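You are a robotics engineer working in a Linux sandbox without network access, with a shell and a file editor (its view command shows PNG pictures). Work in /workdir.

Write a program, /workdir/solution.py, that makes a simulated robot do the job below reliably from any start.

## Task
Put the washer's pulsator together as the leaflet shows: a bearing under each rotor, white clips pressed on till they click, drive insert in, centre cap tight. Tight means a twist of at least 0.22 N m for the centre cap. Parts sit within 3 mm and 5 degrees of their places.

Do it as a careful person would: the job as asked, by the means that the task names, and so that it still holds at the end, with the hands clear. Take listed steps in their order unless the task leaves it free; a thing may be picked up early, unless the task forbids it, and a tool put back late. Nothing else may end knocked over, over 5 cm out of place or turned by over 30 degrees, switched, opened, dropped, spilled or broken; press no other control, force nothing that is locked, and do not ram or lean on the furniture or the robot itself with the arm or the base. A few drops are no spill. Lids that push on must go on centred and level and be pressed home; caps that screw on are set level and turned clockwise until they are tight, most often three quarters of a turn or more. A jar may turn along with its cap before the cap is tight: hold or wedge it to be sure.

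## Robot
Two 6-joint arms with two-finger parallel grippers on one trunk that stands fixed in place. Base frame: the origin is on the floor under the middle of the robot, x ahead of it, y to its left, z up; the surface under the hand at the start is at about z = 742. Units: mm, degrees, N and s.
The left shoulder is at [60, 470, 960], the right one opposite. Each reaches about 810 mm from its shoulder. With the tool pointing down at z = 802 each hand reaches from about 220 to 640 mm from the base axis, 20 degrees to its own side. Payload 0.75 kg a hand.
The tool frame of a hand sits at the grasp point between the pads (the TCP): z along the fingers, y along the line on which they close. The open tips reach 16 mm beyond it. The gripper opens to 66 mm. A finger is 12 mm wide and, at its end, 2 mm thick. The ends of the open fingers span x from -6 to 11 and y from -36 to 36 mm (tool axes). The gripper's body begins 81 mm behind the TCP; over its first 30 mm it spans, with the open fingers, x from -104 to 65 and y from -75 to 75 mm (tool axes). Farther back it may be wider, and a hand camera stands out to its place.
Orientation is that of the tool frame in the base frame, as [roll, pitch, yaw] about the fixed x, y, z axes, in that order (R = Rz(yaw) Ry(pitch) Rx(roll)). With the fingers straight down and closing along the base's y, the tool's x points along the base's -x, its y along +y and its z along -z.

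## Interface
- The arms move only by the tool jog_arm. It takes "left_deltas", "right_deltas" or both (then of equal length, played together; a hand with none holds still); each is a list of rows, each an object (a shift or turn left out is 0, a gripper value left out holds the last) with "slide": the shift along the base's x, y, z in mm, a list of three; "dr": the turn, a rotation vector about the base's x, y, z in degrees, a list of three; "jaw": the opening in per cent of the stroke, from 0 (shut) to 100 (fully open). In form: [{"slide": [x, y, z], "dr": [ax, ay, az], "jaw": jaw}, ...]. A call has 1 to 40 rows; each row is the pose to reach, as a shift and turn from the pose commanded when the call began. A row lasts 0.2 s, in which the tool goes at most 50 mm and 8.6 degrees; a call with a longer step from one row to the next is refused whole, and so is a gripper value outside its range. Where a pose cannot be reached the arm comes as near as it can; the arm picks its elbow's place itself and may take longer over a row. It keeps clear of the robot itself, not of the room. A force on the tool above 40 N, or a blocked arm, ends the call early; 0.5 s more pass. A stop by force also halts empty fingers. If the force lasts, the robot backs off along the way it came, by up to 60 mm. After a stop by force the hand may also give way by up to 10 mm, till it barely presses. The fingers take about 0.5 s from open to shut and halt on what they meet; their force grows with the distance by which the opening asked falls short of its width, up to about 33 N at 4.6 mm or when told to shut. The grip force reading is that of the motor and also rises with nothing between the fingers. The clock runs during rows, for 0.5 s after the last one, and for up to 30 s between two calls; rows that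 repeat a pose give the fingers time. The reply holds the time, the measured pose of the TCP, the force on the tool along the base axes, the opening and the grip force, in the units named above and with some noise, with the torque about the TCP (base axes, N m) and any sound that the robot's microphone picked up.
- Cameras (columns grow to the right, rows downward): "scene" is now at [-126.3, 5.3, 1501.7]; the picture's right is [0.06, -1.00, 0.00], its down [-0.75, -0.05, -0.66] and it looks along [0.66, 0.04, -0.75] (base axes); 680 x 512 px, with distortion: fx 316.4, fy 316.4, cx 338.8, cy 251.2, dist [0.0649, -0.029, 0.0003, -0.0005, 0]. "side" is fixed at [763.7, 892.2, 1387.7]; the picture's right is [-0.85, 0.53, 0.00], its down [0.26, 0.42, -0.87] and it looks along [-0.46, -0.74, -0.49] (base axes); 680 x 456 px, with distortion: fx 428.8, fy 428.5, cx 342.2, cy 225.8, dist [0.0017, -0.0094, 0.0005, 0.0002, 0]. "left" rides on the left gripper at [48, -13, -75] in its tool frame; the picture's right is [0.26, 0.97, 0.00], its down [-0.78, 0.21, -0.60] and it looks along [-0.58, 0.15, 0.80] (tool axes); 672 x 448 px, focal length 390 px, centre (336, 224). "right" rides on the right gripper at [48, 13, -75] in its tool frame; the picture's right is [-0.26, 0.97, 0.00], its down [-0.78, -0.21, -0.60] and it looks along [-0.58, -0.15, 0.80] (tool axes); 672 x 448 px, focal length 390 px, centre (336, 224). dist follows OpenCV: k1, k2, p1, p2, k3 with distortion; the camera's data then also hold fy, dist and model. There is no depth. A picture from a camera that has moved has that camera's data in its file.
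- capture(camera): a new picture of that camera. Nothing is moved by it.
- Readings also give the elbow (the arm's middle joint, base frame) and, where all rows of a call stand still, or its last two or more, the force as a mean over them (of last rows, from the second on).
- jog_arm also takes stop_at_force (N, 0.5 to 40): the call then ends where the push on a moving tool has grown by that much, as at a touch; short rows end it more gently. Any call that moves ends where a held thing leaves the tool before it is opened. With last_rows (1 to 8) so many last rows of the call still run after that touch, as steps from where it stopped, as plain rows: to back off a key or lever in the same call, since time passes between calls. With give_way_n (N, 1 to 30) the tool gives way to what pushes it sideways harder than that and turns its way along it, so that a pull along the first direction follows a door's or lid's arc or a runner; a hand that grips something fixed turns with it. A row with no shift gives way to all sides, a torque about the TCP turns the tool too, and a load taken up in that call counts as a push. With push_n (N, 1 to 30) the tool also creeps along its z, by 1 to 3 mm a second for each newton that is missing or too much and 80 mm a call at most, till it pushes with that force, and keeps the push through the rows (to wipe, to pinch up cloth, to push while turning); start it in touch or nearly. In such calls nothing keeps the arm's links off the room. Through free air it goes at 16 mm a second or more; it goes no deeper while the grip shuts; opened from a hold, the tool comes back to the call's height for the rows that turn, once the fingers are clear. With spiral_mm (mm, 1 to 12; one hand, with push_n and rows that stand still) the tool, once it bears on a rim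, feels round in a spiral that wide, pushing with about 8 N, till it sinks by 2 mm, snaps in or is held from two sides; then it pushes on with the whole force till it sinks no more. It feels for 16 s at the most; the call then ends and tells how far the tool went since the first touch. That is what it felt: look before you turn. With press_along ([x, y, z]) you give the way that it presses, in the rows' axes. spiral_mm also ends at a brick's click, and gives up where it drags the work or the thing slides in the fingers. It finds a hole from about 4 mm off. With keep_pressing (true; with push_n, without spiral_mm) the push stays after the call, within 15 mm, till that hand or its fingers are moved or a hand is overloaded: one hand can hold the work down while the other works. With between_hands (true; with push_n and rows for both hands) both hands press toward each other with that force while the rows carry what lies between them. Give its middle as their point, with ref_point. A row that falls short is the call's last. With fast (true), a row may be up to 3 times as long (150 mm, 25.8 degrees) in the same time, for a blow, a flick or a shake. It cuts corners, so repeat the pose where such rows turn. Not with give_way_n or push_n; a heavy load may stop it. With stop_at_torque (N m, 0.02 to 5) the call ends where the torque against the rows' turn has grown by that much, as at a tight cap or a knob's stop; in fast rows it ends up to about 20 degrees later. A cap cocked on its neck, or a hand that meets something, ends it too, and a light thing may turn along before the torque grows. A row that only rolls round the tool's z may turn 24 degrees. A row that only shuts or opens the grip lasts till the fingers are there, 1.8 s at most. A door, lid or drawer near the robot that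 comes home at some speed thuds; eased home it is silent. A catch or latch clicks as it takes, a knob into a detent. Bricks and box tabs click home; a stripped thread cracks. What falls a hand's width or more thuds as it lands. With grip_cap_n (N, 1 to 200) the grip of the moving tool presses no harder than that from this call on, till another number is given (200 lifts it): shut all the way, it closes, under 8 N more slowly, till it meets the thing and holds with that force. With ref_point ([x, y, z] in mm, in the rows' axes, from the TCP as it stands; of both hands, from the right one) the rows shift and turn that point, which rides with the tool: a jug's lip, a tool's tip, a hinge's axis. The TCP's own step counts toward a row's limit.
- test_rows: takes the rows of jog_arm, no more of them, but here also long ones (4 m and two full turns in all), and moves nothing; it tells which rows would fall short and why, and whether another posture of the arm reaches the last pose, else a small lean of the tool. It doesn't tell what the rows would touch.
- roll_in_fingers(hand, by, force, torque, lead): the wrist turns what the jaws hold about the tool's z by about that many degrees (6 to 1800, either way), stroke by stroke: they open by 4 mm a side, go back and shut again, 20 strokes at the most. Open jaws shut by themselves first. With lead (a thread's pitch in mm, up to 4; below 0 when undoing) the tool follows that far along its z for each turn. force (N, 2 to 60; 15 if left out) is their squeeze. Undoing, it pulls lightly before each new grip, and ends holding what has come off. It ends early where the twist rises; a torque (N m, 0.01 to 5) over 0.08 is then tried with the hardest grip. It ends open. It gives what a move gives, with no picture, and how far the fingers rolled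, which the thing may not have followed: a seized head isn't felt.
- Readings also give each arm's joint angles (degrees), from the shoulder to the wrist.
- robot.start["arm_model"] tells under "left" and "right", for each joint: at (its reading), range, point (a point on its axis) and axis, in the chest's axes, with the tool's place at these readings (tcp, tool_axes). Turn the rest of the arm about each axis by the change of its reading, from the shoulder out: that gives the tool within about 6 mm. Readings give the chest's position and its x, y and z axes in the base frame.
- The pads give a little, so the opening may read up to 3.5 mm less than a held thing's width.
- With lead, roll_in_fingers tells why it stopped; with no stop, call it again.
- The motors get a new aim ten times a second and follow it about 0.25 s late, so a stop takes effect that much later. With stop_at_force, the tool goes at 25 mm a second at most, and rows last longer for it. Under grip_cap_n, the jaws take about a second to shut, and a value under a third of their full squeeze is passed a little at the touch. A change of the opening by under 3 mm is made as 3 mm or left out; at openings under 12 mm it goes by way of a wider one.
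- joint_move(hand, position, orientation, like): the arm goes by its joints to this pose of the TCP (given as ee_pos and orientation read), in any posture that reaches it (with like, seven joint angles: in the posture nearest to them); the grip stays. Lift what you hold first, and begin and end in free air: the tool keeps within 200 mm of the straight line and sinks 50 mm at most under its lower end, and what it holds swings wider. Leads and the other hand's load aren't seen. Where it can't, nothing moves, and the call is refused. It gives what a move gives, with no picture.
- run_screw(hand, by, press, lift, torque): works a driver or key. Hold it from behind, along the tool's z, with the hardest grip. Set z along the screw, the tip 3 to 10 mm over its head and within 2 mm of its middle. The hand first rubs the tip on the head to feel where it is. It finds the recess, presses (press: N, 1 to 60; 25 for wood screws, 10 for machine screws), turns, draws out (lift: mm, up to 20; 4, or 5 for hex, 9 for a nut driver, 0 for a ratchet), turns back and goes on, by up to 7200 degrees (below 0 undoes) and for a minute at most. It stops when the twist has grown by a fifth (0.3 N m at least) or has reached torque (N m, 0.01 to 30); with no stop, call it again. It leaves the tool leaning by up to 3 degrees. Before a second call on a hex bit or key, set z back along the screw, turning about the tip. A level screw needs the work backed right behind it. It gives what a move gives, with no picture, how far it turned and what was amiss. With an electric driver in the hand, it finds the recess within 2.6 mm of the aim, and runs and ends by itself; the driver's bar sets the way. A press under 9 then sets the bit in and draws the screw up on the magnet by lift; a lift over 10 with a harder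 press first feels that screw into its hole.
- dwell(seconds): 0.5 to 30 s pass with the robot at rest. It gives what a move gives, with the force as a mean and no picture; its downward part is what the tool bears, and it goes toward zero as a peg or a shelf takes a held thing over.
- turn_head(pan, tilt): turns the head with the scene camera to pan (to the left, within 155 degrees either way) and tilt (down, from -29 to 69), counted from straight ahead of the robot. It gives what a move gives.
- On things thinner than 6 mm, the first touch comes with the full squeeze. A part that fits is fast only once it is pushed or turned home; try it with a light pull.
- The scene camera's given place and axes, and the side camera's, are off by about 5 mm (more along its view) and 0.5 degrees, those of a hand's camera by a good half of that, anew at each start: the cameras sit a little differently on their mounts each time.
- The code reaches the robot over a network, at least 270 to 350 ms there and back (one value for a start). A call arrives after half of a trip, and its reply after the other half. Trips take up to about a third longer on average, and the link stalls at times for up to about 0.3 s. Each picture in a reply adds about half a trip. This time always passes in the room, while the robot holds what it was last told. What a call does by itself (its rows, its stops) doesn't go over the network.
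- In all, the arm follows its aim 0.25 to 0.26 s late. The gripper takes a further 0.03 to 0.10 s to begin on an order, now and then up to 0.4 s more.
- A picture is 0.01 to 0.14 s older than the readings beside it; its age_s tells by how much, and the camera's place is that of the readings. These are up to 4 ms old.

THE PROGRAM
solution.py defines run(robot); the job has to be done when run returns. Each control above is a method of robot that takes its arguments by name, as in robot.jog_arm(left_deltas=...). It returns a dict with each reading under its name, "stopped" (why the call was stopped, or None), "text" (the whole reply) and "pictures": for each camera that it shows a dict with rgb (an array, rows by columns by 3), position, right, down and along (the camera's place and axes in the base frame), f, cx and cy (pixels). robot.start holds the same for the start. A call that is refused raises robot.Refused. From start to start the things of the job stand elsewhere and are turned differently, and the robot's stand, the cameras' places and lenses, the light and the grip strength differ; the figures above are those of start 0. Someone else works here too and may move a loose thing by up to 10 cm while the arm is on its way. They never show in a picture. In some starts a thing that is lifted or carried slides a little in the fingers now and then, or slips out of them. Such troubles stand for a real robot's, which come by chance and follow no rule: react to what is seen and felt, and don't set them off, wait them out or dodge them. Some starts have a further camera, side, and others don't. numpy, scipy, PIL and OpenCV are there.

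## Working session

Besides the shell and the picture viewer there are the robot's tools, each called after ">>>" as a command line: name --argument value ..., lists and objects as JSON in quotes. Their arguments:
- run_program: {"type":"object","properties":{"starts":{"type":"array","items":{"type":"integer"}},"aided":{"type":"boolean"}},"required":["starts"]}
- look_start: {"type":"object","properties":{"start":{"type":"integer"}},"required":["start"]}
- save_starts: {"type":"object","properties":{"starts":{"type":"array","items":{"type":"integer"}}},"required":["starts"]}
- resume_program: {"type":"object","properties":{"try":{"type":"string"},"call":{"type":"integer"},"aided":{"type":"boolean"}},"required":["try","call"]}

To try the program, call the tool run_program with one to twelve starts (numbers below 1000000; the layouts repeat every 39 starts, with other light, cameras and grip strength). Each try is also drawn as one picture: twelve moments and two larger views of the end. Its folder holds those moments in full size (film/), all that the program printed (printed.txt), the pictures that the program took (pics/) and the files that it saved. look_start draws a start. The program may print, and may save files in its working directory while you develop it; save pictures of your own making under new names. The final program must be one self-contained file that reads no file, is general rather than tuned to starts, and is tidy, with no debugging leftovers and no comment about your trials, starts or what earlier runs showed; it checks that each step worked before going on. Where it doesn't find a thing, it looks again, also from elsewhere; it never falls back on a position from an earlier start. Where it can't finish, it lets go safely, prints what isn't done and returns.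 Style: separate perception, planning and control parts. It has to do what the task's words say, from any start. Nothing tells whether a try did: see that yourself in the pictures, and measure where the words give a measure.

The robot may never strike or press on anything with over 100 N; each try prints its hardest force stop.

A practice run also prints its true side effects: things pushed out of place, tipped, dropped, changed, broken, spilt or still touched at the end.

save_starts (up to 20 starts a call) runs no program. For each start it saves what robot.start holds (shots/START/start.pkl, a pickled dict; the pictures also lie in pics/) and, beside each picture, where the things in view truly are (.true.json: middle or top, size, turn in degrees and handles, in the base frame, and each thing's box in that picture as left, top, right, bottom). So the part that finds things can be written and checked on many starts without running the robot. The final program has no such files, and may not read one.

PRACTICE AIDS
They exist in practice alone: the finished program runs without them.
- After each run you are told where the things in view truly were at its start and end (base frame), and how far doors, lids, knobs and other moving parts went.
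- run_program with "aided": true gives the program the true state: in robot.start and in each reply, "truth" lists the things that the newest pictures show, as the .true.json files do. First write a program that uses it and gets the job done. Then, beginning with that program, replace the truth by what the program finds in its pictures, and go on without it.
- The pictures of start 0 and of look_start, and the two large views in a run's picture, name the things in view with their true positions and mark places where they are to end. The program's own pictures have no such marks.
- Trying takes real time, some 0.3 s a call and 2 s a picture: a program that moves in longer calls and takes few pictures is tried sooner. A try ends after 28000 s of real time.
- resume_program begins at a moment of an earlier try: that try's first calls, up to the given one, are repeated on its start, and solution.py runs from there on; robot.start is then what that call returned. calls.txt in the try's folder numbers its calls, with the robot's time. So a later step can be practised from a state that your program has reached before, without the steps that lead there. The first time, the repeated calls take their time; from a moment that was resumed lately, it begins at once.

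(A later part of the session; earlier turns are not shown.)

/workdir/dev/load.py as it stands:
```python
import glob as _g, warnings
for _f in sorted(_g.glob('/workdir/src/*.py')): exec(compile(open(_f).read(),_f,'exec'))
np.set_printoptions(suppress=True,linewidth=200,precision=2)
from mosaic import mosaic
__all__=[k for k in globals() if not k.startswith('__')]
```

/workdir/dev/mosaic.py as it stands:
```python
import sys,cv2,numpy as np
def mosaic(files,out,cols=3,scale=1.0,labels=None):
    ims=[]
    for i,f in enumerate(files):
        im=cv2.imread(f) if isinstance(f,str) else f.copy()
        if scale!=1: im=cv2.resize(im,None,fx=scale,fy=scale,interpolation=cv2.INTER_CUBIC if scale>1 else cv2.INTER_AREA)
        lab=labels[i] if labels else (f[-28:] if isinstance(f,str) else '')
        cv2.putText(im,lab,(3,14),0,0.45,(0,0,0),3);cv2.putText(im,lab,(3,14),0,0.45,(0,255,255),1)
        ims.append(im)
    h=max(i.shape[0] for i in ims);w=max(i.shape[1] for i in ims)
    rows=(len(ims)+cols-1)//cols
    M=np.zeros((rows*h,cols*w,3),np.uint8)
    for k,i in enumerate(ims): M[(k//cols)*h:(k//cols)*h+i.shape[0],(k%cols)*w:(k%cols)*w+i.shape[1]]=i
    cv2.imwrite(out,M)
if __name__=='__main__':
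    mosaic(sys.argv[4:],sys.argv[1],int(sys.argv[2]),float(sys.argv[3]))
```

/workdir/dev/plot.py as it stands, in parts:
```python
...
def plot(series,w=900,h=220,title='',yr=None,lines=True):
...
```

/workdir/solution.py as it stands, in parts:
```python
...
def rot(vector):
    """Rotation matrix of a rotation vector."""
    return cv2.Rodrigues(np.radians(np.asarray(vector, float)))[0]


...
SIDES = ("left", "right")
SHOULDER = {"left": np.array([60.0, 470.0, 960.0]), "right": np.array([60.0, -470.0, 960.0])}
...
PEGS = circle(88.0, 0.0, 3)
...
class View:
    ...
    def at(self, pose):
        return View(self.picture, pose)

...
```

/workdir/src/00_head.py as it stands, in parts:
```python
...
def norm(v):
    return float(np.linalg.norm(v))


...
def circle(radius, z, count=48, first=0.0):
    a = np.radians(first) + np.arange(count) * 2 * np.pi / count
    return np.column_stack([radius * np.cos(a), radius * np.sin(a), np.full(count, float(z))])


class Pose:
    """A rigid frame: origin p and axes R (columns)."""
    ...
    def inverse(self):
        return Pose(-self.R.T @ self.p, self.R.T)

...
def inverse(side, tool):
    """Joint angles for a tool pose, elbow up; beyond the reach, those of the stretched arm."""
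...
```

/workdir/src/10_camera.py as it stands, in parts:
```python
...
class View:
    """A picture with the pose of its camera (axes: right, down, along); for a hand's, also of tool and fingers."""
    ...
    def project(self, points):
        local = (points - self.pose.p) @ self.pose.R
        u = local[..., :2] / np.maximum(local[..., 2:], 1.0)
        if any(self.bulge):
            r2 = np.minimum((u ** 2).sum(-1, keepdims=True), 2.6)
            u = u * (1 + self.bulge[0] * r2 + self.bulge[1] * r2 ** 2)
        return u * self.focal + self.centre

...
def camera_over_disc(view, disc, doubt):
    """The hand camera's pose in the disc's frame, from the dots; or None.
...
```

View /workdir/tmp/a.png

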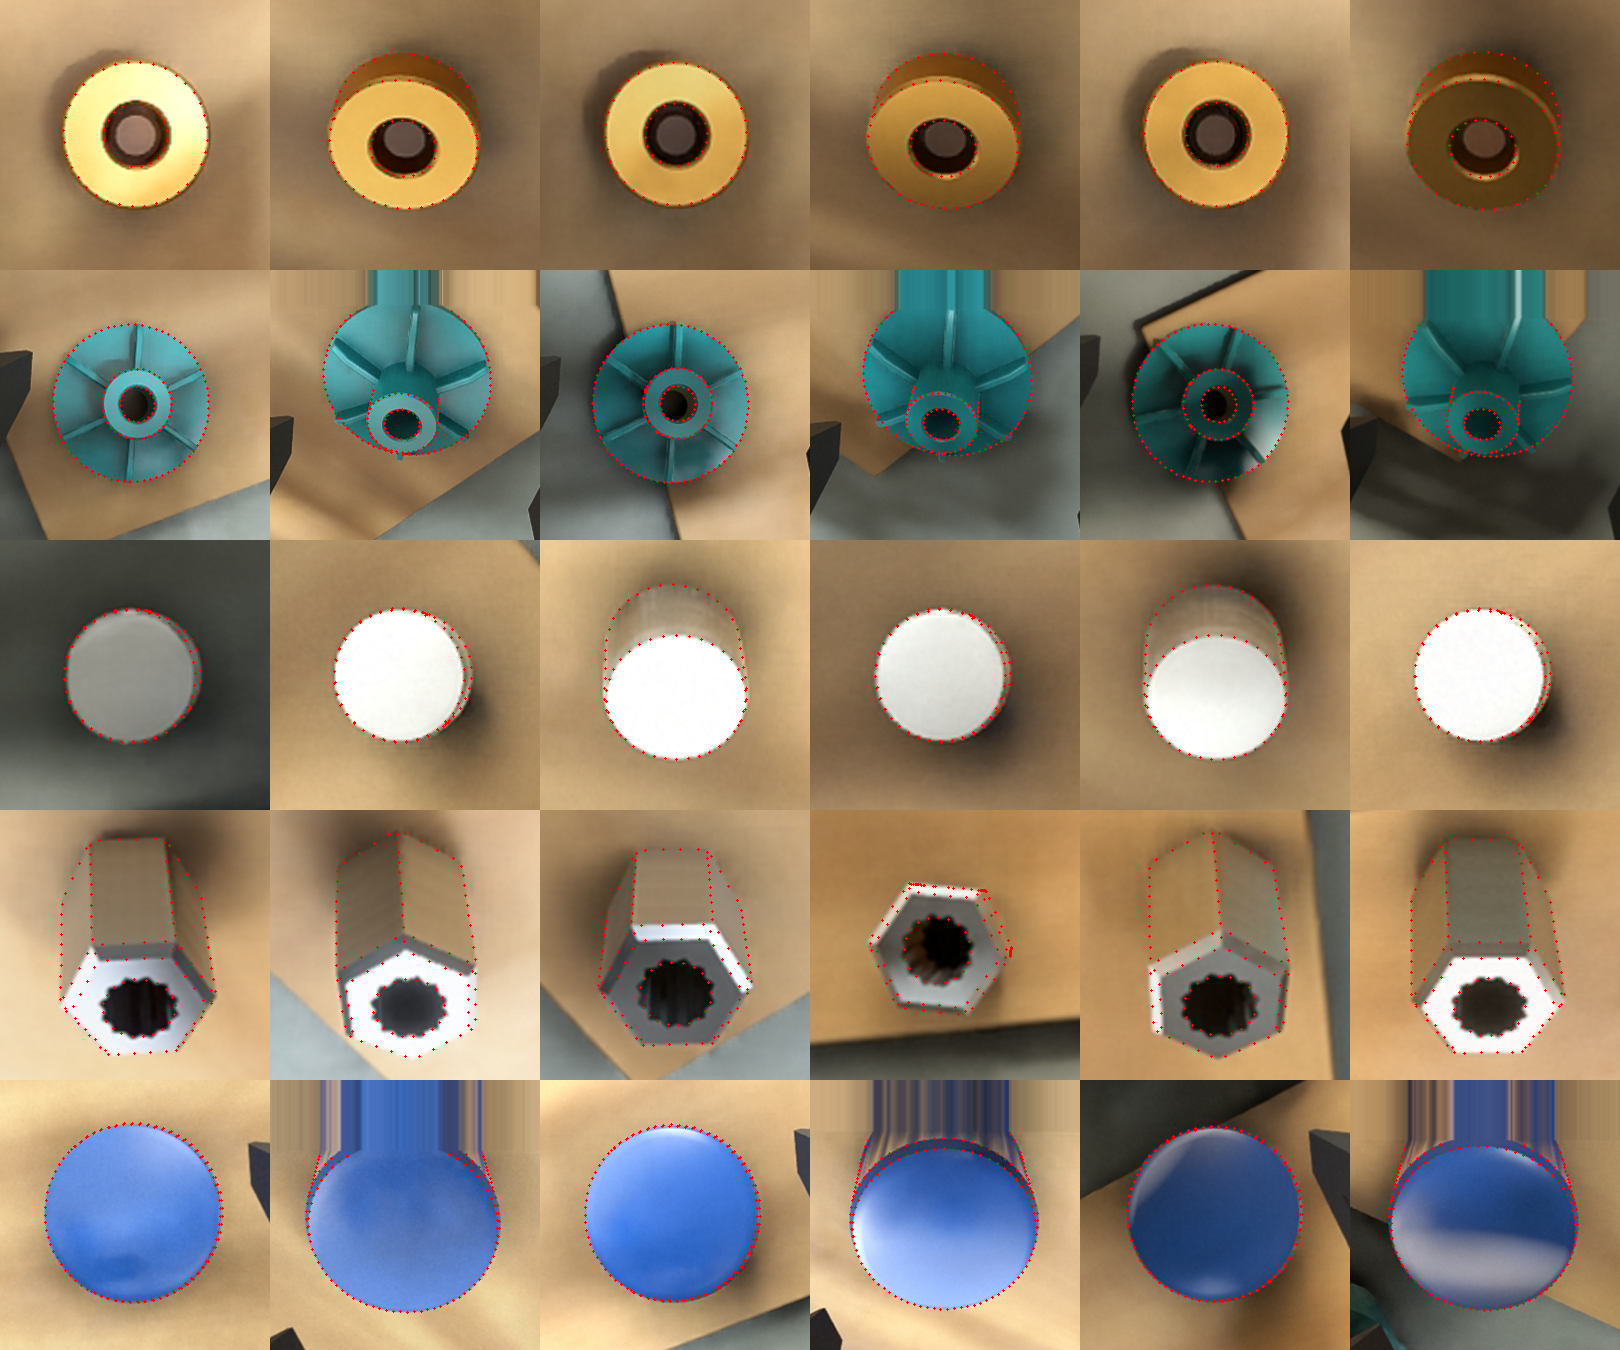

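View /workdir/tmp/p.png

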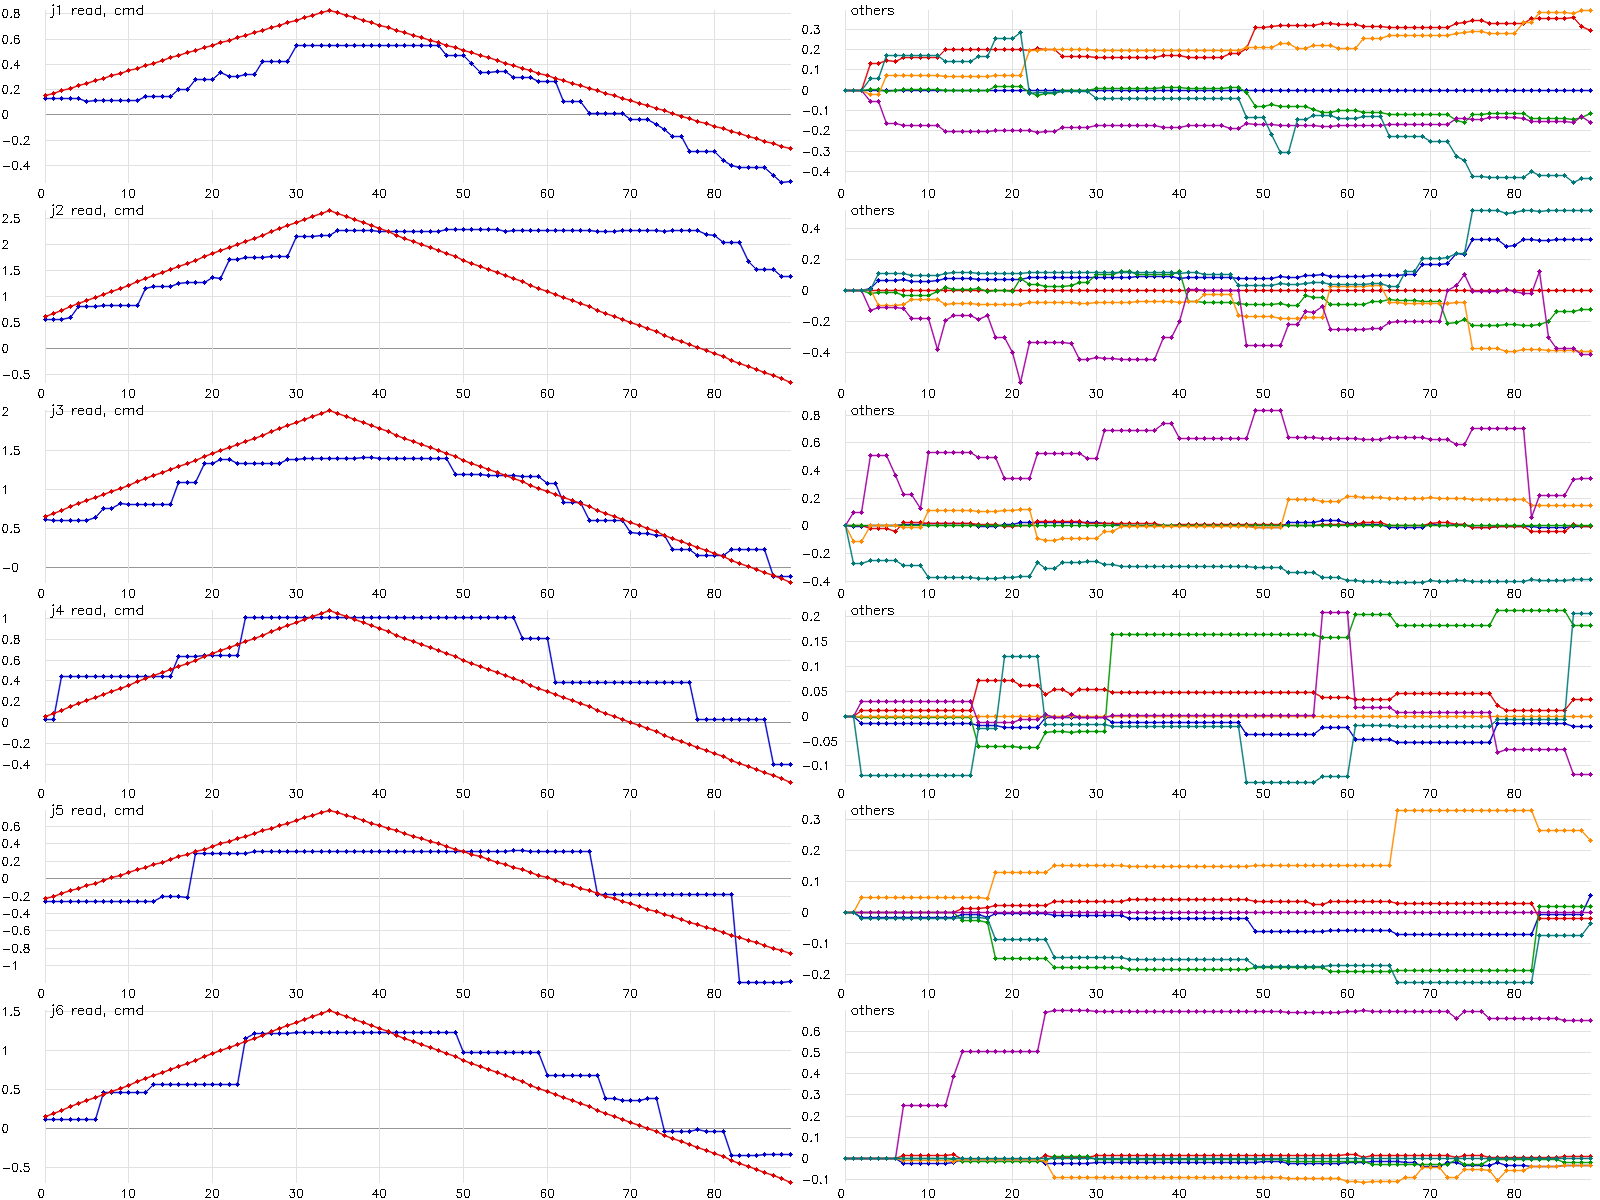

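```bash
cd /workdir/dev && cat > truth.py <<'EOF'
import json,glob
def truth(n):
    T={}
    for f in glob.glob(f'/workdir/shots/{n}/pics/*.true.json'):
        j=json.load(open(f)); j=j if isinstance(j,list) else j.get('things',j)
        for t in j: T[(t['name'],tuple(t.get('centre',[0])))]=t
    return list(T.values())
EOF
python -c "
from load import *
import pickle,re
from plot import plot
from truth import truth
st=pickle.load(open('../shots/0/start.pkl','rb'))
print(re.findall(r'range.: (\[.*?\]\]?)',str(st['arm_model']['right'])))
P={}; ds=[]
for n in range(39):
    T=truth(n)
    b=[t for t in T if t['name']=='pulsator parts board'][0]; d=Pose(b['centre'],rot(Z*(b['yaw']+90)))
    ds.append((n,int(min(norm((d.p-SHOULDER[s])[:2]) for s in SIDES)),int(max(min(norm((p-SHOULDER[s])[:2]) for s in SIDES) for p in d@PEGS))))
    for t in T:
        if 'centre' in t: P.setdefault(t['name'],[]).append(d.inverse()@np.array(t['centre']))
print(ds)
for k,v in P.items(): v=np.array(v); print(k,len(v),v.min(0)[:2],v.max(0)[:2])
S=[(-np.array(P[k])[:,1],np.array(P[k])[:,0]) for k in ('centre cap','rotor clip','small rotor','rotor bearing','drive insert','teal t-shirt')]+[([-420,420,420,-420],[-160,-160,160,160])]
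im=plot(S,w=900,h=450,lines=False)
D=[d for d in pickle.load(open('../runs/010_start0/D.pkl','rb')) if d['tag']=='cal']; ims=[]
for d in (D[3],):
    v=View(d['pic'],Pose(*d['cam'])); v=v.at(camera_over_disc(v,Pose(*d['disc']),20)); i=cv2.resize(v.rgb[...,::-1],None,fx=2,fy=2,interpolation=cv2.INTER_CUBIC)
    for a in (60,180,300):
        for r in np.linspace(38,134,13):
            for y in (-4,4):
                for z,c in ((0,(255,0,0)),(8+(r-38)*.2,(0,0,255))): cv2.circle(i,tuple(np.round(v.project(rot(Z*a)@[r,y,z])*2+.5).astype(int)),2,c,-1)
    for p in circle(140,3,60): cv2.circle(i,tuple(np.round(v.project(p)*2+.5).astype(int)),2,(0,200,0),-1)
    ims.append(i[:700,250:1150])
mosaic(ims+[im],'../tmp/a.png',2)
" || rm ../tmp/a.png
```

```text
['[[-175.0, 175.0]']
[(0, 609, 656), (1, 531, 591), (2, 588, 649), (3, 656, 722), (4, 638, 690), (5, 463, 531), (6, 447, 504), (7, 580, 649), (8, 421, 478), (9, 638, 698), (10, 531, 604), (11, 577, 639), (12, 604, 659), (13, 604, 647), (14, 592, 642), (15, 657, 718), (16, 589, 662), (17, 620, 682), (18, 595, 671), (19, 631, 699), (20, 555, 617), (21, 609, 684), (22, 535, 608), (23, 635, 698), (24, 613, 675), (25, 568, 636), (26, 532, 607), (27, 606, 662), (28, 486, 539), (29, 572, 626), (30, 583, 634), (31, 620, 694), (32, 578, 627), (33, 593, 644), (34, 560, 627), (35, 606, 679), (36, 546, 616), (37, 600, 661), (38, 597, 663)]
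rotor bearing 117 [-101.91  213.54] [ 82.27 216.21]
small rotor 115 [-186.71  188.51] [181.07 432.98]
drive insert 39 [-194.13 -458.27] [190.83   2.48]
rotor clip 116 [-196.07 -455.83] [199.85 149.24]
centre cap 39 [-175.44 -403.59] [ 154.27 -193.5 ]
pulsator disc 39 [-0.83  0.  ] [0.   0.56]
pulsator parts board 39 [0. 0.] [0. 0.]
teal t-shirt 4 [ 278.5  -357.92] [ 280.81 -356.6 ]
pulsator leaflet 4 [298.52  -9.59] [329.57  18.33]
door 2 [-306.01 1122.6 ] [-301.23 1123.78]
```

View /workdir/tmp/a.png

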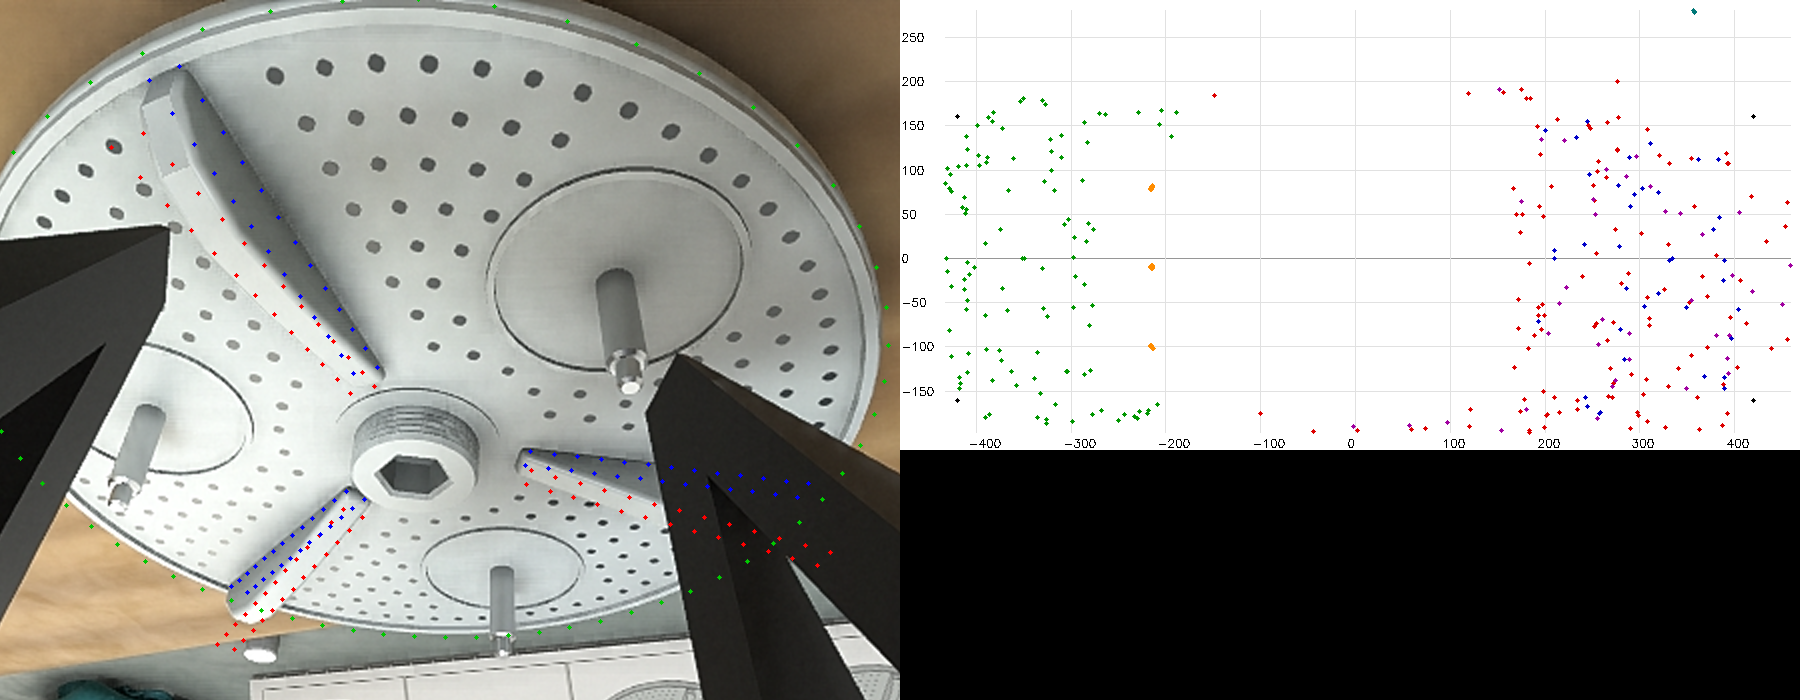

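```bash
cd /workdir/dev && python -c "
import pickle
print(pickle.load(open('../shots/0/start.pkl','rb'))['arm_model']['right']['range'])"
```

```text
[[-175.0, 175.0], [-104.0, 70.0], [0.0, 0.0], [2.0, 178.0], [-175.0, 175.0], [-105.0, 126.0], [-175.0, 175.0]]
```

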